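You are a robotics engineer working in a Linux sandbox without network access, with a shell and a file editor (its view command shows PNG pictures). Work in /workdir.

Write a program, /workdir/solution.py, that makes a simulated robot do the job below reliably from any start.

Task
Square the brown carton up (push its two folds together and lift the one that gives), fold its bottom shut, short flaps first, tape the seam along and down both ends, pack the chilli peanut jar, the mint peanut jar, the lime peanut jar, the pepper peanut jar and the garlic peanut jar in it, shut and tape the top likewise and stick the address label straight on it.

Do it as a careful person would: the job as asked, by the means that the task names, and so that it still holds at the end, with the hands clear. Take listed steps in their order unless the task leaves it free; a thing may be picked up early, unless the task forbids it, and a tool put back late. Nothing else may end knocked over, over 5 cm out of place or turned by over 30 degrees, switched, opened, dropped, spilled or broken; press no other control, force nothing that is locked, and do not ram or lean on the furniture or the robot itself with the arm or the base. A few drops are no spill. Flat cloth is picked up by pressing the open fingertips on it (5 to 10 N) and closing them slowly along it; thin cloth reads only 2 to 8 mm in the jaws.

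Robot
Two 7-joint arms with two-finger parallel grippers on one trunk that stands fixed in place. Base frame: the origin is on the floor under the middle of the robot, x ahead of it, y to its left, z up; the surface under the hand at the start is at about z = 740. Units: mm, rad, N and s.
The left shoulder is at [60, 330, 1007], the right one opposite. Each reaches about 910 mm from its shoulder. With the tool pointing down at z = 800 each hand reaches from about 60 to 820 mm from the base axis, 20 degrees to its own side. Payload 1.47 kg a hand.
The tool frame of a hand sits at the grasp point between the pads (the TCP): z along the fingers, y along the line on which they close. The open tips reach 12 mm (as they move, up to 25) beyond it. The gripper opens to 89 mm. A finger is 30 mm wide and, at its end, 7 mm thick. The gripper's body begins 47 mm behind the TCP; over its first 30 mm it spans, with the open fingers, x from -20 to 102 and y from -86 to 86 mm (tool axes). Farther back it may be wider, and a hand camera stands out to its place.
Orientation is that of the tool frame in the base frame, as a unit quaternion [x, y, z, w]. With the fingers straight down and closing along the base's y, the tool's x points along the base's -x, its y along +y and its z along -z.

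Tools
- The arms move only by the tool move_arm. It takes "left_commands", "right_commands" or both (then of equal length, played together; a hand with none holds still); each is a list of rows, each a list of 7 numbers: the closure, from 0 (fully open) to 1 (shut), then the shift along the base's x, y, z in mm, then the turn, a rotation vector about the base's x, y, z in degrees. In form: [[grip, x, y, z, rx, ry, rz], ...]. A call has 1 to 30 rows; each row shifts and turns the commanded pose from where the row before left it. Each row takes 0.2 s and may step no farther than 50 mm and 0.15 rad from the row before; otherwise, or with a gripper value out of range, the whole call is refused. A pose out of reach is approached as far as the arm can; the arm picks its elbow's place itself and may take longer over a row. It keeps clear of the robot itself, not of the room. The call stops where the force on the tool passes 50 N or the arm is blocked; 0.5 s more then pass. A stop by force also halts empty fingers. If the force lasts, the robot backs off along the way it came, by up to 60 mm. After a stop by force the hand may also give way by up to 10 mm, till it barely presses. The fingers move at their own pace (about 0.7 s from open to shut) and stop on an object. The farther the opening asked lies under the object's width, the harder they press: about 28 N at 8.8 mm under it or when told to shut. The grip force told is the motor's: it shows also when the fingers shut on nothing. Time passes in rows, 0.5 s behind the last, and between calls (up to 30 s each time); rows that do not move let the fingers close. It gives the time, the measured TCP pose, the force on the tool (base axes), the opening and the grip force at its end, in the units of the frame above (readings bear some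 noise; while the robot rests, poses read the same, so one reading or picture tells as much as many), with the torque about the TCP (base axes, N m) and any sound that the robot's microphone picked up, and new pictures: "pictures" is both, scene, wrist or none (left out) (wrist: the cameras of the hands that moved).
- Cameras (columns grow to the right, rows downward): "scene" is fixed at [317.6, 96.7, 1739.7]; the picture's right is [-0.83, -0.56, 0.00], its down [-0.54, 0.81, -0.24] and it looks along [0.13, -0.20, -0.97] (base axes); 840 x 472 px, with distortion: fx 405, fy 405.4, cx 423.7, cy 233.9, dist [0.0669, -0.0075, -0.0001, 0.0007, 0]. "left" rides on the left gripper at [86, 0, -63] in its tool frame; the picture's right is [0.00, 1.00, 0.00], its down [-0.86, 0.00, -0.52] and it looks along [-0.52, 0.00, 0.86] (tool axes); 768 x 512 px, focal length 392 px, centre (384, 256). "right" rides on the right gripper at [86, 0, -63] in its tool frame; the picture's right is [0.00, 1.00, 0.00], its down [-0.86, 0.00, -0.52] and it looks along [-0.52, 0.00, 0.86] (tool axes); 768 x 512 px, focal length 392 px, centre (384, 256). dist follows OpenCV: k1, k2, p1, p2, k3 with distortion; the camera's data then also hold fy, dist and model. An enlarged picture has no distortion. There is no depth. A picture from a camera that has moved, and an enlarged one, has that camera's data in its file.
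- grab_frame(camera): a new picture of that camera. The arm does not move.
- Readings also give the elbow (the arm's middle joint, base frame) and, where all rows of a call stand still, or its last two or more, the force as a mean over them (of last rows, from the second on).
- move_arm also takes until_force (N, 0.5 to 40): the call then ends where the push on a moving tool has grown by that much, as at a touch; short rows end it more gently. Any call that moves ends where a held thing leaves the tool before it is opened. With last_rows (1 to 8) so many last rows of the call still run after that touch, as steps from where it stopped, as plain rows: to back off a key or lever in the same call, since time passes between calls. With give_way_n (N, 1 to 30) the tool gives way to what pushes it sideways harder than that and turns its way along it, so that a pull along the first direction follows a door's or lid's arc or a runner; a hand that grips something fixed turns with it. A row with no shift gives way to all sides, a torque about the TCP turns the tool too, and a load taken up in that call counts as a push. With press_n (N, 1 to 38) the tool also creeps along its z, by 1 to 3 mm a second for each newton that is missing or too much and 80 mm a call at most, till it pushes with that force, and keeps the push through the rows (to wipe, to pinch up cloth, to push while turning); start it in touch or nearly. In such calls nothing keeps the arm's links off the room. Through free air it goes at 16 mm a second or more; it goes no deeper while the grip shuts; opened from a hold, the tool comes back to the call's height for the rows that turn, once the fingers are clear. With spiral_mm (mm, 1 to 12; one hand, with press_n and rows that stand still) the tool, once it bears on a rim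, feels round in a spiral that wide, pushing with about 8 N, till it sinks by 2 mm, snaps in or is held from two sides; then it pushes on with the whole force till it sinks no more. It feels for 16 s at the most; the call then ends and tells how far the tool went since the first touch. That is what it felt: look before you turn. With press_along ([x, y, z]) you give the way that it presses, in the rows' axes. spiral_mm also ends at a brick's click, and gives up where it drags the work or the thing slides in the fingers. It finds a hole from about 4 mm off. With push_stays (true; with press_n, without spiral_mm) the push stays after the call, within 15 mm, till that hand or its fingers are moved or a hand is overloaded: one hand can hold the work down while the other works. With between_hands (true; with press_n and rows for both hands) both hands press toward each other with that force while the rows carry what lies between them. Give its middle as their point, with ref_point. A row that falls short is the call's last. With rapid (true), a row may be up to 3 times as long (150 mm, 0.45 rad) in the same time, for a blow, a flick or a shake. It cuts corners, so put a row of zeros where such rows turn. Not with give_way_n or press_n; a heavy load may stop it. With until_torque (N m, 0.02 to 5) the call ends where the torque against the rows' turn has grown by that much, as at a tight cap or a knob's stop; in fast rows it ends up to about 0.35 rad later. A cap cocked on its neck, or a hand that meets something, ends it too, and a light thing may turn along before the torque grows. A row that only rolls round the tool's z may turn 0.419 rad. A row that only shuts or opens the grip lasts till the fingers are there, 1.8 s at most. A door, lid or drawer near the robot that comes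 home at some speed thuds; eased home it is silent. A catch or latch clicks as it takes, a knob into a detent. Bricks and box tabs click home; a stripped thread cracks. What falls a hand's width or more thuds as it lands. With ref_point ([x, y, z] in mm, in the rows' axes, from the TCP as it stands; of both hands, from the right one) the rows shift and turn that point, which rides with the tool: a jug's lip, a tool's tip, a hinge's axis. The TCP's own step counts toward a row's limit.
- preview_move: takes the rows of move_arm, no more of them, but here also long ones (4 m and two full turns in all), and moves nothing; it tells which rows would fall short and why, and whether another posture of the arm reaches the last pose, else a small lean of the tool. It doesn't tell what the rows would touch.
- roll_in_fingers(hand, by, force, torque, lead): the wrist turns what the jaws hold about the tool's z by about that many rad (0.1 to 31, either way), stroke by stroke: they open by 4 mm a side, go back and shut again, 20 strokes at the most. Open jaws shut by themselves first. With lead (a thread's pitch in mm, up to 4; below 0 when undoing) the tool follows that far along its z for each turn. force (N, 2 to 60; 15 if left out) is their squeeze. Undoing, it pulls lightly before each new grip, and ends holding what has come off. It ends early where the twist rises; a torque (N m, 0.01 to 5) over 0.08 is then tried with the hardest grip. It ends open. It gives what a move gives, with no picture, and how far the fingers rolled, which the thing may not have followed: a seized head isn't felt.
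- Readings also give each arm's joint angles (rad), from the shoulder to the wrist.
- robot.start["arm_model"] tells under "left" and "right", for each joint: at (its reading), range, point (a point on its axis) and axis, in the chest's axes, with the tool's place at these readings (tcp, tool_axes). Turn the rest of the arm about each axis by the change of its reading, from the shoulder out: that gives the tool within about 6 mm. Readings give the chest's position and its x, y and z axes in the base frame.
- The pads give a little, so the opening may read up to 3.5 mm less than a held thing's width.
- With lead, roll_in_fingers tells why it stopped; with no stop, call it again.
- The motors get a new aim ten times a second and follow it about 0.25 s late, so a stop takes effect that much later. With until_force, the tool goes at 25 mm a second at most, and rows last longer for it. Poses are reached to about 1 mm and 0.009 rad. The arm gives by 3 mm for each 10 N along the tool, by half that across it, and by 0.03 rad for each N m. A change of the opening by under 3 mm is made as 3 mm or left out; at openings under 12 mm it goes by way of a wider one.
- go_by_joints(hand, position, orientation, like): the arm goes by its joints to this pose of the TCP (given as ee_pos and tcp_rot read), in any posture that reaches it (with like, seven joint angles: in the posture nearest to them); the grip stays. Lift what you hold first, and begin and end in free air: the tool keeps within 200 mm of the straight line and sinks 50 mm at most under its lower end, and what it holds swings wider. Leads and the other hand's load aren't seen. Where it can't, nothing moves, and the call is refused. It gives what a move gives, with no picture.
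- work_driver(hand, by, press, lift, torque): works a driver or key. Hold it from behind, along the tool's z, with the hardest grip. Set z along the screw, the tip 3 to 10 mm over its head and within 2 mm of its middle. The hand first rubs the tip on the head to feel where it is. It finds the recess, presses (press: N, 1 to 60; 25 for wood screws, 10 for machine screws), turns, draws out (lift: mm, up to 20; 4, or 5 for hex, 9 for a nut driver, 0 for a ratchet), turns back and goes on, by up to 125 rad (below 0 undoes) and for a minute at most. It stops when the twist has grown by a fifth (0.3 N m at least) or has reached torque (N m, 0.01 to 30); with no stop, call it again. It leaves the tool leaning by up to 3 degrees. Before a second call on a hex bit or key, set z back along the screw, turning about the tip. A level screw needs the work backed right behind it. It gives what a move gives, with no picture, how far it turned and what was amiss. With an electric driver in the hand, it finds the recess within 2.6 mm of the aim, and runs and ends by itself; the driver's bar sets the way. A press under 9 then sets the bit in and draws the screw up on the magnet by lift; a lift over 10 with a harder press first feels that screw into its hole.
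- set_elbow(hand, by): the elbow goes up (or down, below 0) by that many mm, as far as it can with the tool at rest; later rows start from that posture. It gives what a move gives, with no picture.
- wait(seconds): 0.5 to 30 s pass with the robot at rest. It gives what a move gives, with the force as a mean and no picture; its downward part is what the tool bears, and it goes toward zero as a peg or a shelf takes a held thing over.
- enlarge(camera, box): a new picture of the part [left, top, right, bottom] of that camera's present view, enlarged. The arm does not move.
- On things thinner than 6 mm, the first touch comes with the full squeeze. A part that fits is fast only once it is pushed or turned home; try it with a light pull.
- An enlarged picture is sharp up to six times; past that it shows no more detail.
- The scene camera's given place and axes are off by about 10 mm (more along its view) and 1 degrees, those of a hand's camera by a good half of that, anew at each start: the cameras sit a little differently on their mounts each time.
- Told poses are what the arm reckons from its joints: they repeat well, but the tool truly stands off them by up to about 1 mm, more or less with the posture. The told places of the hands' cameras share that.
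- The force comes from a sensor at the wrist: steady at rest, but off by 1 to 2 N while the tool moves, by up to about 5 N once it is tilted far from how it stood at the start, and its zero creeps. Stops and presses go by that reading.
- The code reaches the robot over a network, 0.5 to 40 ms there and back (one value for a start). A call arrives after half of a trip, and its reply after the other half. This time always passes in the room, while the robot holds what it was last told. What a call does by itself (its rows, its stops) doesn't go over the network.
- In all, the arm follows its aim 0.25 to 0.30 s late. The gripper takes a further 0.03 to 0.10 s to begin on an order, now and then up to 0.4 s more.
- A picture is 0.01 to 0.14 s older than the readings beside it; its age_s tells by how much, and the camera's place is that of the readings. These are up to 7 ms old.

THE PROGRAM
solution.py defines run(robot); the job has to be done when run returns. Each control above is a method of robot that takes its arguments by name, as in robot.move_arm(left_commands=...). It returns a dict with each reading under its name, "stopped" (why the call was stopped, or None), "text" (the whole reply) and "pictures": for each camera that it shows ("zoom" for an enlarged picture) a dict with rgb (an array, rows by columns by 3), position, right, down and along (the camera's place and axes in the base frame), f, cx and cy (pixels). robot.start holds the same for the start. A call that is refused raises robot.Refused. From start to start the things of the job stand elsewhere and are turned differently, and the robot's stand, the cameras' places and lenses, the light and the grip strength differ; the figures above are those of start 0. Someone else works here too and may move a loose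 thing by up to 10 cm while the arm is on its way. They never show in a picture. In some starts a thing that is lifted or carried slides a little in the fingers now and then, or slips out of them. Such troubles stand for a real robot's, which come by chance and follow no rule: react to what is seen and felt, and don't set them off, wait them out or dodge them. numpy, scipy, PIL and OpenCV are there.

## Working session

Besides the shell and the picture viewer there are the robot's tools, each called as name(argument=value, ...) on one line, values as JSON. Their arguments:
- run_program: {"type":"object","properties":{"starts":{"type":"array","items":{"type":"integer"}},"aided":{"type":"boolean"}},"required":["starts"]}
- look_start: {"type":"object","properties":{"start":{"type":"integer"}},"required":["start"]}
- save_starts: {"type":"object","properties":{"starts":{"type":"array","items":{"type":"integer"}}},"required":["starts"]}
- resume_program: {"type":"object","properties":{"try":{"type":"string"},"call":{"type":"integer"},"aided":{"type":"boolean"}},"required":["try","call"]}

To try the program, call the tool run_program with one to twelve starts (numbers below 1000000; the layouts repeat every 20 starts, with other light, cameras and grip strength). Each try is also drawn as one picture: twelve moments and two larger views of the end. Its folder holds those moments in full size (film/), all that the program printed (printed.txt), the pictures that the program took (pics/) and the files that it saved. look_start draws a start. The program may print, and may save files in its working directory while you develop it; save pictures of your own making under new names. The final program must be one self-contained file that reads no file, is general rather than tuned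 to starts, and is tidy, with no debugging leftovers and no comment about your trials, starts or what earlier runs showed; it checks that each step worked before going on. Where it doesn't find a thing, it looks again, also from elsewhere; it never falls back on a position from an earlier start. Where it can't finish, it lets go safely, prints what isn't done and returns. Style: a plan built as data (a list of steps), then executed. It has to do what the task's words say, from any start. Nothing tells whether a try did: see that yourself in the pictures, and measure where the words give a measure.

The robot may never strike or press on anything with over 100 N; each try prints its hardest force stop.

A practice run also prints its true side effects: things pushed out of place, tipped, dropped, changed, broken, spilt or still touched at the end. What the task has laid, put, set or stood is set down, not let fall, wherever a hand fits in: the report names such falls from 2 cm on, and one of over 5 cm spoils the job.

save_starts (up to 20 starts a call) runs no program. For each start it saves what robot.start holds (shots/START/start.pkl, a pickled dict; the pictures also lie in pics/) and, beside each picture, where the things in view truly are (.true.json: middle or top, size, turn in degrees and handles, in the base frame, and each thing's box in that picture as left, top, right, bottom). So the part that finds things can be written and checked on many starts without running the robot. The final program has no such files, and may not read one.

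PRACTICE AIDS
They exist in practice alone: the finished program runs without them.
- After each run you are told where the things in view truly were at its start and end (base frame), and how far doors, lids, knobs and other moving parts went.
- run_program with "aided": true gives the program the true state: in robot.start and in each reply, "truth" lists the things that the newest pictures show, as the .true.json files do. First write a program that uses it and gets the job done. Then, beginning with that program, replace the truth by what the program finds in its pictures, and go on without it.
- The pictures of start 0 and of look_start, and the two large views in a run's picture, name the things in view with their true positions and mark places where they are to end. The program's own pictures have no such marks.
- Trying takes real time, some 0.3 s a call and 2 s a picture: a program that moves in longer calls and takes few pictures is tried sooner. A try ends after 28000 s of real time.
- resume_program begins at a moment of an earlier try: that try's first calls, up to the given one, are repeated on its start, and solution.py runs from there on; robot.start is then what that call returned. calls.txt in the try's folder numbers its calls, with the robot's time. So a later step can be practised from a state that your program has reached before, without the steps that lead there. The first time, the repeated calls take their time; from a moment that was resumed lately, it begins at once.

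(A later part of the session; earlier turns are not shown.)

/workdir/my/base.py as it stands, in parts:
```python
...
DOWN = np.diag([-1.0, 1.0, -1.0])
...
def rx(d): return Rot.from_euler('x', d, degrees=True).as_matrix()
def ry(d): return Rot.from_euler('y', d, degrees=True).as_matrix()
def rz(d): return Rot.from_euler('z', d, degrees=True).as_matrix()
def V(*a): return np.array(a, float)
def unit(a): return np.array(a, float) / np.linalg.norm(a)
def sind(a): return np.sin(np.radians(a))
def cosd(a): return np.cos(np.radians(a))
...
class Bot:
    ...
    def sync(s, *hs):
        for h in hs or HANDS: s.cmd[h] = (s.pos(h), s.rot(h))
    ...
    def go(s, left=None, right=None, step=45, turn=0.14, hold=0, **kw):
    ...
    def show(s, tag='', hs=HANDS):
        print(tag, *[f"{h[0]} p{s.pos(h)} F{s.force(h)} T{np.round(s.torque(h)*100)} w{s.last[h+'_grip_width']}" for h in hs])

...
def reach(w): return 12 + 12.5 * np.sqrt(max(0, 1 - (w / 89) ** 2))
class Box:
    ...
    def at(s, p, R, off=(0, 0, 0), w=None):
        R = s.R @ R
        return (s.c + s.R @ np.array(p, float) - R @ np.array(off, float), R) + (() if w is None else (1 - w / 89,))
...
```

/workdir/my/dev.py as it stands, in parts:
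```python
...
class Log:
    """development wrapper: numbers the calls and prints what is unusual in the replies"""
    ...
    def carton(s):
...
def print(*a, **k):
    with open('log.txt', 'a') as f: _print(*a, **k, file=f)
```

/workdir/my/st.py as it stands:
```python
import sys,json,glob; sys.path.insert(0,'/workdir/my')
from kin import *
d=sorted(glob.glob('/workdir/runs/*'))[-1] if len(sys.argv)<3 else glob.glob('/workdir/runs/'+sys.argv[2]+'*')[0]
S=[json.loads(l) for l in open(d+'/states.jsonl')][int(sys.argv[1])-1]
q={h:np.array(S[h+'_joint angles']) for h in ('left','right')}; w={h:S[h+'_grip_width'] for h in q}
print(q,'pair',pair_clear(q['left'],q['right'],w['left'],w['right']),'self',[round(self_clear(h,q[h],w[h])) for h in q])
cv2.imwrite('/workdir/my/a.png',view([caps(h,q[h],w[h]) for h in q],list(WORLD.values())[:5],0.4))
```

```bash
cd /workdir; python3 my/st.py 36 018
```

```text
{'left': array([0.426, 0.059, 0.12 , 1.997, 0.243, 0.97 , 1.988]), 'right': array([ 1.244, -1.494, -2.11 ,  3.061, -2.96 ,  0.323, -0.264])} pair (159, 8, 8) self [92, 15]
```

View /workdir/my/a.png

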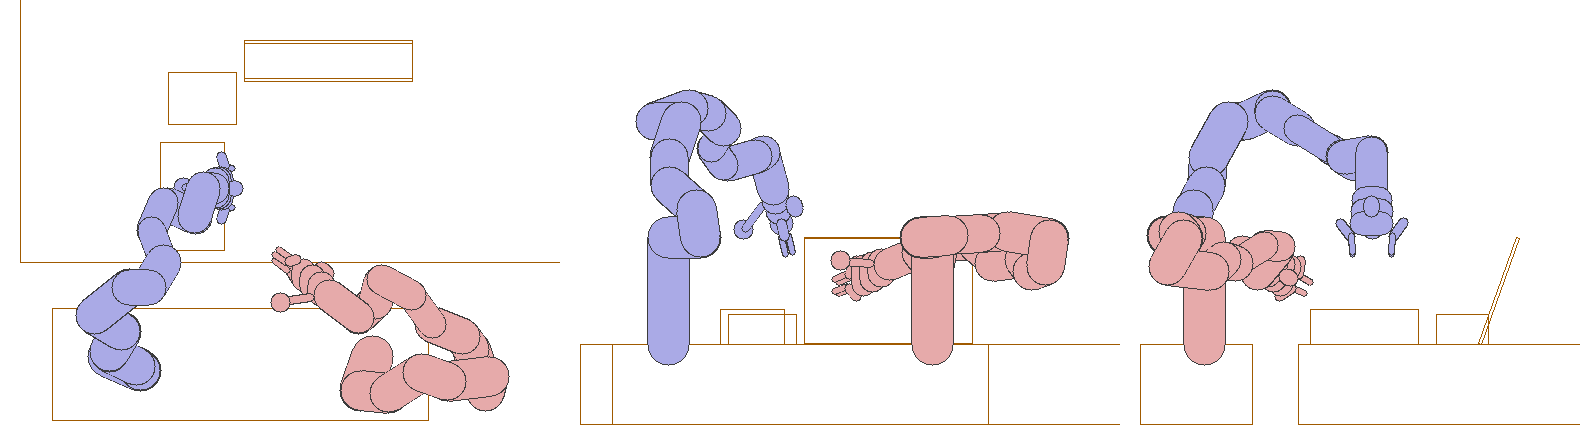

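```bash
cd /workdir; cat > my/flaps.py <<'EOF'
def ok(r):
    if r['stopped'] or 'out of reach' in r['text']: raise RuntimeError('stopped')
def on_flap(K,hinge,d,R,be,r,gap=0,shift=(0,0,0),w=0):
    """the fingertip's end face rolls on the flap, its middle r from the hinge"""
    d=V(*d); e=d*sind(be)+Z*cosd(be); n=Z*sind(be)-d*cosd(be)
    P=[R@V(i*15,j*6.5,0) for i in (1,-1) for j in (1,-1)]
    low=min(P,key=lambda p:p@(n-0.05*d)); side=np.cross(e,n)
    flat=unit(np.cross(side,R[:,2])); flat*=np.sign(flat@(d+Z))
    p=V(*hinge)+e*(r+low@flat-low@e)+n*(2+gap-low@n)+V(*shift)
    return K.at(p,R,(0,0,reach(w)),w)
def fold(b,K,look):
    def N(be,gap=0,up=0,w=0,dx=0): return on_flap(K,(-117,-14,0),(1,0,0),rx(np.interp(be,[52,66,85],[0,14,25]))@rz(-270)@DOWN,be,60,gap,(dx+w/2,0,up),w)
    def F(be,gap=0,up=0): return on_flap(K,(117,4,0),(-1,0,0),rx(-16)@ry(27)@DOWN,be,62,gap,(0,0,up))
    ok(b.go(left=[K.at((40,200,130),rx(-16)@rz(45)@DOWN),F(0,15,60),F(0,15)],right=[K.at((-60,-220,130),rz(-225)@DOWN),N(0,18,70),N(0,18)],hold=1)); b.show('start')
    for be in range(15,91,15):
        ok(b.go(right=[N(be-7),N(be)],left=[F(be-7),F(be)],step=8,turn=0.07,hold=1)); b.show(be)
        if be==45: look()
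    look()
    ok(b.go(right=[N(90,2)]+[N(90,3,0,w,w*.26) for w in range(12,73,10)]+[N(90,-3,0,72,19)],left=[F(96)],hold=1)); b.show('spread'); look()
    def LL(be,gap=0,up=0,w=0,dy=0,lean=20): return on_flap(K,(-72,96.5,3),(0,-1,0),rx(-lean)@DOWN,be,64,gap,(0,dy,up),w)
    def LR(be,gap=0,up=0): return on_flap(K,(12,-96.5,3),(0,1,0),rx(25)@rz(-270)@DOWN,be,66,gap,(0,0,up))
    p=b.cmd['left'][0]
    ok(b.go(left=[(p+K.R@V(25,10,50),None),(p+K.R@V(25,40,115),None),K.at((30,130,120),rx(-20)@DOWN,(0,0,24.5)),LL(0,20,50),LL(0,12)],hold=1)); b.show('left out'); look()
    for be in range(20,81,20):
        ok(b.go(left=[LL(be-10),LL(be)],step=8,hold=1)); b.show(be)
    look()
    p=b.cmd['right'][0]
    ok(b.go(right=[(p+K.R@V(0,-20,45),None),(p+K.R@V(0,-50,130),None),LR(0,25,60),LR(0,12)],left=[LL(80),LL(80),LL(90,-7)],hold=1)); b.show('right out'); look()
    for be in (20,40,60,75,90):
        ok(b.go(right=[LR(be-8),LR(be)],step=8,hold=1)); b.show(be)
    look()
    ok(b.go(left=[LL(90,2+w/20,0,w,-w*32/44,20-w*20/44) for w in (0,11,22,33,44)]+[LL(90,-9,0,44,-32,0)],right=[LR(90,-5)],hold=1)); b.show('pressed')
    ok(b.go(right=[LR(90,30),(b.cmd['right'][0]+K.R@V(0,-120,100),None)],hold=2)); b.show('right off'); look()
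def true_box(robot,z):
    T=robot.truth; f=T['brown carton']; yaw=(f['yaw']+360)%360-180
    c=V(*f['centre'])+rz(yaw)@V(0,-96.5,0); c[2]=z
    return Box(c,yaw)
EOF
cat my/flaps.py - <<'EOF' | my/mk.sh 024_start15 49
def run(robot):
    robot=Log(robot)
    b = Bot(robot)
    b.grip={'left':1,'right':1}
    def look(c='scene'): robot.grab_frame(camera=c); robot.carton()
    def rel(d,s=0,yaw=0,cur=0,**k):
        c=(b.cmd['left'][0]+b.cmd['right'][0])/2; n=4 if yaw else 1
        b.go(**{h:[(c+d*i/n+rz(yaw*i/n)@(b.cmd[h][0]-c)+rz(cur)@V(0,s*sg,0),rz(yaw*i/n)@b.cmd[h][1]) for i in range(1,n+1)] for h,sg in (('left',1),('right',-1))},**k)
    rel(V(-60,10,0),yaw=28,step=15,turn=0.07); rel(V(0,0,-49),step=8,hold=1); rel(V(0,0,0),28,cur=28,step=8,hold=2); b.sync(); rel(V(0,0,160),50,cur=28,hold=1); b.sync(); look()
    K=Box((430,-140,933.5),31) if 'DRY' in globals() else true_box(robot,933.5)
    print(K.c,K.R[:,0]*100)
    try: fold(b,K,look)
    except RuntimeError: b.show('STOP'); look()
    robot.grab_frame(camera='right')
EOF
```

```text
call 2: left jars 2.0 link 7 row 6
call 3: left jars 2.0 link 7 row 0
call 4: right stretched 0.42 row 3 [ 529. -316. 1054.]; right UNREACHABLE -8.75 row 4 [ 529. -316. 1054.] q[-0.5  1.2  1.2  0.4  0.   2.6  0.6]; right jump -0.92 row 3
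call 6: right UNREACHABLE -3.28 row 0 [ 528. -318. 1055.] q[-0.5  1.2  1.1  0.5  0.   2.5  0.6]; right stretched 0.45 row 0 [ 528. -318. 1055.]
call 16: pair 5.0 links (8, 8) row 7
call 18: pair 23.0 links (8, 8) row 0
call 33: pair 22.0 links (7, 7) row 4
call 34: pair 18.0 links (7, 8) row 0
dry ok 36 calls 50 s {'left': array([ 0.6,  0.5,  0.6,  1.5, -0.3,  1.2, -1.4]), 'right': array([-0. ,  0.1, -0. ,  1.6,  0.4,  1.6,  0.9])}
```

```bash
cd /workdir; ls; ls my runs | head -100; cat my/base.py; cat my/dev.py
```

```text
my
pics
runs
shots
solution.py
start0
my:
a.png
b.png
base.py
cam.py
dev.py
fake.py
flaps.py
gfit.py
gun.py
kin.py
last.sh
mk.sh
mont.py
plan.py
st.py
t1.py
t2.py

runs:
002_start15
003_start15
004_start15
005_start15
006_start15
007_start15
008_start15
009_start15
010_start15
011_start15
012_start15
013_start15
014_start15
015_start15
016_start15
017_start15
018_start15
019_start15
020_start15
021_start15
022_start15
023_start15
024_start15
025_start15
026_start15
027_start15
028_start15
029_start15
030_start15
031_start15
032_start15
033_start15
034_start15
035_start15
import numpy as np, cv2, json, pickle
from scipy.spatial.transform import Rotation as Rot

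DOWN = np.diag([-1.0, 1.0, -1.0])
HANDS = ('left', 'right')
def rx(d): return Rot.from_euler('x', d, degrees=True).as_matrix()
def ry(d): return Rot.from_euler('y', d, degrees=True).as_matrix()
def rz(d): return Rot.from_euler('z', d, degrees=True).as_matrix()
def V(*a): return np.array(a, float)
def unit(a): return np.array(a, float) / np.linalg.norm(a)
def sind(a): return np.sin(np.radians(a))
def cosd(a): return np.cos(np.radians(a))
def frame(z, x):
    z = unit(z); x = unit(np.array(x, float) - z * (z @ np.array(x, float)))
    return np.stack([x, np.cross(z, x), z], 1)
np.set_printoptions(precision=1, suppress=True, linewidth=200)

class Bot:
    def __init__(s, robot):
        s.r = robot; s.last = robot.start
        s.grip = {h: float(np.clip(1 - robot.start[h + '_grip_width'] / 89, 0, 1)) for h in HANDS}
        s.cmd = {}; s.sync()
    def sync(s, *hs):
        for h in hs or HANDS: s.cmd[h] = (s.pos(h), s.rot(h))
    def pos(s, h): return np.array(s.last[h + '_ee_pos'])
    def rot(s, h): return Rot.from_quat(s.last[h + '_tcp_rot']).as_matrix()
    def force(s, h): return np.array(s.last[h + '_contact_force'])
    def torque(s, h): return np.array(s.last[h + '_wrist_torque'])
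    def go(s, left=None, right=None, step=45, turn=0.14, hold=0, **kw):
        ways = {h: w for h, w in (('left', left), ('right', right)) if w}
        m = max(len(w) for w in ways.values())
        rows = {h: [] for h in ways}; at = {h: s.cmd[h] for h in ways}; poses = {h: [] for h in ways}
        for k in range(m):
            seg = {}; n = 1
            for h, w in ways.items():
                p, R = at[h]; q, Q, g = (tuple(w[k]) + (None,))[:3] if k < len(w) else (None, None, None)
                q = p if q is None else np.array(q, float); Q = R if Q is None else Q
                rv = Rot.from_matrix(Q @ R.T).as_rotvec()
                n = int(max(n, np.ceil(np.linalg.norm(q - p) / step), np.ceil(np.linalg.norm(rv) / turn)))
                seg[h] = (q - p, rv, p, R, s.grip[h], s.grip[h] if g is None else g); at[h] = (q, Q)
            for h, (d, rv, p, R, g0, g1) in seg.items():
                s.grip[h] = g1
                rows[h] += [[float(x) for x in (g0 + (g1 - g0) * (i + 1) / n, *(d / n), *np.degrees(rv / n))] for i in range(n)]
                poses[h] += [(p + d * (i + 1) / n, Rot.from_rotvec(rv * (i + 1) / n).as_matrix() @ R) for i in range(n)]
        for h in ways:
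            rows[h] += [[s.grip[h]] + [0.0] * 6] * hold; poses[h] += [at[h]] * hold
        n = len(rows[h])
        for i in range(0, n, 30):
            s.last = s.r.move_arm(**{h + '_commands': r[i:i + 30] for h, r in rows.items()}, **kw)
            if s.last['stopped'] or 'out of reach' in s.last['text']:
                s.sync(*ways); break
            for h in ways: s.cmd[h] = poses[h][min(i + 29, n - 1)]
        return s.last
    def jgo(s, h, p, R, like=None):
        kw = {} if like is None else {'like': [float(x) for x in like]}
        s.last = s.r.go_by_joints(hand=h, position=[float(x) for x in p], orientation=[float(x) for x in Rot.from_matrix(R).as_quat()], **kw)
        s.cmd[h] = (np.array(p, float), R)
    def setgrip(s, h, g):
        s.grip[h] = g; return s.go(**{h: [(None, None)]})
    def show(s, tag='', hs=HANDS):
        print(tag, *[f"{h[0]} p{s.pos(h)} F{s.force(h)} T{np.round(s.torque(h)*100)} w{s.last[h+'_grip_width']}" for h in hs])

CAM = V(86, 0, -63)
def cam_pose(target, dist, yaw, pitch):
    R = rz(yaw) @ ry(-(pitch - 31.15)) @ DOWN
    al = R @ V(-0.517, 0, 0.856)
    return np.array(target) - al * dist - R @ CAM, R
def tip(p, R, off=(0, 0, 24.5)):
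    return np.array(p, float) - R @ np.array(off, float), R

Z = V(0, 0, 1)
def reach(w): return 12 + 12.5 * np.sqrt(max(0, 1 - (w / 89) ** 2))
class Box:
    def __init__(s, c, yaw): s.c = np.array(c, float); s.R = rz(yaw)
    def at(s, p, R, off=(0, 0, 0), w=None):
        R = s.R @ R
        return (s.c + s.R @ np.array(p, float) - R @ np.array(off, float), R) + (() if w is None else (1 - w / 89,))
def arc(hinge, d, be, r, gap=0):
    d = np.array(d, float)
    return np.array(hinge, float) + r * (d * sind(be) + Z * cosd(be)) + (2 + gap) * (Z * sind(be) - d * cosd(be))

import time as _time
KNOWN = ('time:', 'left_', 'right_', 'chest', 'left joints allow', 'right joints allow')
class Log:
    """development wrapper: numbers the calls and prints what is unusual in the replies"""
    def __init__(s, robot, quiet=False):
        s._r = robot; s.n = 0; s.start = robot.start; s.Refused = robot.Refused; s.quiet = quiet; s.truth = {}; s.t0=_time.time()
        s._take(robot.start)
    def _take(s, r):
        s.seen = []
        for t in r.get('truth', []) or []:
            s.truth[t['name']] = t; s.seen.append(t['name'])
    def __getattr__(s, name):
        f = getattr(s._r, name)
        def call(**kw):
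            r = f(**kw); s.n += 1; s._take(r)
            with open('states.jsonl', 'a') as fh: fh.write(json.dumps({'n': s.n, 'call': name, **{k: v for k, v in r.items() if k not in ('pictures', 'text')}}) + '\n')
            extra = [l for l in r['text'].split('\n') if l and not l.startswith(KNOWN) and 'so far' not in l]
            if extra and name not in ('enlarge','grab_frame'): print(f'   [{s.n} {name}]', ' | '.join(extra)[:600])
            return r
        return call
    def carton(s):
        T = s.truth; c = T.get('brown carton') if 'brown carton' in s.seen else None
        o = f"   carton {c['centre']} yaw {c['yaw']} tilt {c['tilt']} " if c else '   '
        c = T.get('brown carton inside') if 'brown carton inside' in s.seen else None
        if c: o += f"inside {c['top']} yaw {c['yaw']} "
        for n in sorted(s.seen, key=lambda n: n.split()[::-1]):
            t = T[n]
            if 'now' in t:
                w = n.split()[2:]
                o += ' ' + w[0][0].upper() + {'wall': 'w', 'top': 't', 'bottom': 'b'}[w[1]] + f"={t['now']:.0f}"
        if 'red tape gun' in s.seen:
            t = T['red tape gun']; o += f" | gun {t['centre']} yaw {t['yaw']} tilt {t['tilt']} h {t.get('handles')}"
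        print(o)

_print = print
def print(*a, **k):
    with open('log.txt', 'a') as f: _print(*a, **k, file=f)
```

```bash
cd /workdir; cat my/flaps.py my/gun.py my/mk.sh my/last.sh; sed -n '/^def run/,$p' solution.py; cat my/fake.py
```

```text
def ok(r):
    if r['stopped'] or 'out of reach' in r['text']: raise RuntimeError('stopped')
def on_flap(K,hinge,d,R,be,r,gap=0,shift=(0,0,0),w=0):
    """the fingertip's end face rolls on the flap, its middle r from the hinge"""
    d=V(*d); e=d*sind(be)+Z*cosd(be); n=Z*sind(be)-d*cosd(be)
    P=[R@V(i*15,j*6.5,0) for i in (1,-1) for j in (1,-1)]
    low=min(P,key=lambda p:p@(n-0.05*d)); side=np.cross(e,n)
    flat=unit(np.cross(side,R[:,2])); flat*=np.sign(flat@(d+Z))
    p=V(*hinge)+e*(r+low@flat-low@e)+n*(2+gap-low@n)+V(*shift)
    return K.at(p,R,(0,0,reach(w)),w)
def fold(b,K,look):
    def N(be,gap=0,up=0,w=0,dx=0): return on_flap(K,(-117,-14,0),(1,0,0),rx(np.interp(be,[52,66,85],[0,14,25]))@rz(-270)@DOWN,be,60,gap,(dx+w/2,0,up),w)
    def F(be,gap=0,up=0): return on_flap(K,(117,4,0),(-1,0,0),rx(-16)@ry(27)@DOWN,be,62,gap,(0,0,up))
    ok(b.go(left=[K.at((40,200,130),rx(-16)@rz(45)@DOWN),F(0,15,60),F(0,15)],right=[K.at((-60,-220,130),rz(-225)@DOWN),N(0,18,70),N(0,18)],hold=1)); b.show('start')
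    for be in range(15,91,15):
        ok(b.go(right=[N(be-7),N(be)],left=[F(be-7),F(be)],step=8,turn=0.07,hold=1)); b.show(be)
        if be==45: look()
    look()
    ok(b.go(right=[N(90,2)]+[N(90,3,0,w,w*.26) for w in range(12,73,10)]+[N(90,-3,0,72,19)],left=[F(96)],hold=1)); b.show('spread'); look()
    def LL(be,gap=0,up=0,w=0,dy=0,lean=20): return on_flap(K,(-72,96.5,3),(0,-1,0),rx(-lean)@DOWN,be,64,gap,(0,dy,up),w)
    def LR(be,gap=0,up=0): return on_flap(K,(12,-96.5,3),(0,1,0),rx(25)@rz(-270)@DOWN,be,66,gap,(0,0,up))
    p=b.cmd['left'][0]
    ok(b.go(left=[(p+K.R@V(25,10,50),None),(p+K.R@V(25,40,115),None),K.at((30,130,120),rx(-20)@DOWN,(0,0,24.5)),LL(0,20,50),LL(0,12)],hold=1)); b.show('left out'); look()
    for be in range(20,81,20):
        ok(b.go(left=[LL(be-10),LL(be)],step=8,hold=1)); b.show(be)
    look()
    p=b.cmd['right'][0]
    ok(b.go(right=[(p+K.R@V(0,-20,45),None),(p+K.R@V(0,-50,130),None),LR(0,25,60),LR(0,12)],left=[LL(80),LL(80),LL(90,-7)],hold=1)); b.show('right out'); look()
    for be in (20,40,60,75,90):
        ok(b.go(right=[LR(be-8),LR(be)],step=8,hold=1)); b.show(be)
    look()
    ok(b.go(left=[LL(90,2+w/20,0,w,-w*32/44,20-w*20/44) for w in (0,11,22,33,44)]+[LL(90,-9,0,44,-32,0)],right=[LR(90,-5)],hold=1)); b.show('pressed')
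    ok(b.go(right=[LR(90,30),(b.cmd['right'][0]+K.R@V(0,-120,100),None)],hold=2)); b.show('right off'); look()
def true_box(robot,z):
    T=robot.truth; f=T['brown carton']; yaw=(f['yaw']+360)%360-180
    c=V(*f['centre'])+rz(yaw)@V(0,-96.5,0); c[2]=z
    return Box(c,yaw)
ROL=V(235.5,-33.5,0); GP=V(34.8,0,-8.5); RG=ry(-37)@rz(180)@DOWN
def gun_at(P,G,g=GP,Rg=RG): return (np.array(P,float)+G@(g-ROL),G@Rg)
def GT(t): return np.stack([V(sind(t),0,-cosd(t)),V(cosd(t),0,sind(t)),V(0,-1,0)],1)
#!/bin/bash
# usage: my/mk.sh TRY CALL < run.py
cd /workdir; cat my/base.py my/dev.py - > solution.py; python3 my/fake.py $1 $2
#!/bin/bash
d=$(ls -d /workdir/runs/* | tail -1); echo $d; cat $d/log.txt | cut -c1-${1:-190}; tail -5 $d/printed.txt
def run(robot):
    robot=Log(robot)
    b = Bot(robot)
    b.grip={'left':1,'right':1}
    def look(c='scene'): robot.grab_frame(camera=c); robot.carton()
    def rel(d,s=0,yaw=0,cur=0,**k):
        c=(b.cmd['left'][0]+b.cmd['right'][0])/2; n=4 if yaw else 1
        b.go(**{h:[(c+d*i/n+rz(yaw*i/n)@(b.cmd[h][0]-c)+rz(cur)@V(0,s*sg,0),rz(yaw*i/n)@b.cmd[h][1]) for i in range(1,n+1)] for h,sg in (('left',1),('right',-1))},**k)
    rel(V(-60,10,0),yaw=28,step=15,turn=0.07); rel(V(0,0,-49),step=8,hold=1); rel(V(0,0,0),28,cur=28,step=8,hold=2); b.sync(); rel(V(0,0,160),50,cur=28,hold=1); b.sync(); look()
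    K=Box((430,-140,933.5),31) if 'DRY' in globals() else true_box(robot,933.5)
    print(K.c,K.R[:,0]*100)
    try: fold(b,K,look)
    except RuntimeError: b.show('STOP'); look()
    robot.grab_frame(camera='right')
"""dry run: python3 my/fake.py TRY CALL  (kinematics only)"""
import sys,json,pickle,os; sys.path.insert(0,'/workdir/my')
from kin import *
H=('left','right')
def state(tr,call):
    if call==0:
        s=pickle.load(open(f'/workdir/shots/{tr}/start.pkl','rb')); return s
    d=f'/workdir/runs/{tr}'; S=[json.loads(l) for l in open(d+'/states.jsonl')]
    n=len([l for l in open(d+'/calls.txt') if l.strip() and l.split()[0].isdigit()])
    return S[call-(n-len(S))-1]
class Refused(Exception): pass
class Fake:
    Refused=Refused
    def __init__(s,st,verbose=True):
        s.start=dict(st,text=''); s.q={h:np.array(st[h+'_joint angles']) for h in H}
        s.p={h:(np.array(st[h+'_ee_pos']),Rot.from_quat(st[h+'_tcp_rot']).as_matrix()) for h in H}; s.w={h:st[h+'_grip_width'] for h in H}; s.n=0; s.t=0; s.extra={}; s.trace=[]
    def reply(s,text=''):
        r={'stopped':None,'text':text,'truth':[],'pictures':{},'time':s.t}
        for h in H:
            r[h+'_ee_pos']=list(s.p[h][0]); r[h+'_tcp_rot']=list(Rot.from_matrix(s.p[h][1]).as_quat()); r[h+'_contact_force']=[0,0,0]; r[h+'_wrist_torque']=[0,0,0]; r[h+'_grip_width']=s.w[h]; r[h+'_finger_force']=0; r[h+'_joint angles']=list(s.q[h])
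        return r
    def move_arm(s,left_commands=None,right_commands=None,**kw):
        s.n+=1; C={h:c for h,c in zip(H,(left_commands,right_commands)) if c}; W={}
        def note(k,v,info=''):
            if k not in W or v<W[k][0]: W[k]=(round(float(v),2),info)
        for i in range(len(list(C.values())[0])):
            s.t+=0.2
            for h,c in C.items():
                row=c[i]; p,R=s.p[h]; p=p+np.array(row[1:4]); R=Rot.from_rotvec(np.radians(row[4:7])).as_matrix()@R; s.p[h]=(p,R); s.w[h]=89*(1-row[0])
                q,e=ik(h,p,R,s.q[h],it=2,k=0.05); q,e=ik(h,p,R,q); 
                if e>1: note(h+' UNREACHABLE',-e,f'row {i} {np.round(p)} q{np.round(q,2)}')
                if np.abs(q-s.q[h]).max()>0.6: note(h+' jump',-np.abs(q-s.q[h]).max(),f'row {i}')
                s.q[h]=q
                if q[3]<0.75: note(h+' stretched',q[3],f'row {i} {np.round(p)}')
                m=np.minimum(q-LO,HI-q)
                if m.min()<0.1: note(h+' limit',m.min(),f'j{m.argmin()+1} row {i}')
                for k,(d,l) in clear(h,q,s.w[h],extra=s.extra).items():
                    if d<(12 if l<8 else 1) and not (k=='table' and l==8): note(f'{h} {k}',d,f'link {l} row {i}')
                d=self_clear(h,q,s.w[h])
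                if d<15: note(h+' self',d,f'row {i}')
            d=pair_clear(s.q['left'],s.q['right'],s.w['left'],s.w['right'])
            if d[0]<(25 if min(d[1:])>=7 else 55): note('pair',d[0],f'links {d[1:]} row {i}')
        s.t+=0.5; s.trace.append({h:s.q[h].copy() for h in H})
        if W: sys.stdout.write(f'call {s.n}: '+'; '.join(f'{k} {v[0]} {v[1]}' for k,v in W.items())+'\n')
        return s.reply()
    def __getattr__(s,name):
        def f(**kw): s.n+=1; return s.reply()
        return f
if __name__=='__main__':
    os.makedirs('/tmp/dry',exist_ok=True); src=open('/workdir/solution.py').read(); os.chdir('/tmp/dry'); g={'DRY':True}; exec(src,g)
    f=Fake(state(sys.argv[1],int(sys.argv[2]))); g['run'](f); print('dry ok',f.n,'calls',round(f.t),'s',{h:np.round(f.q[h],2) for h in H})
```

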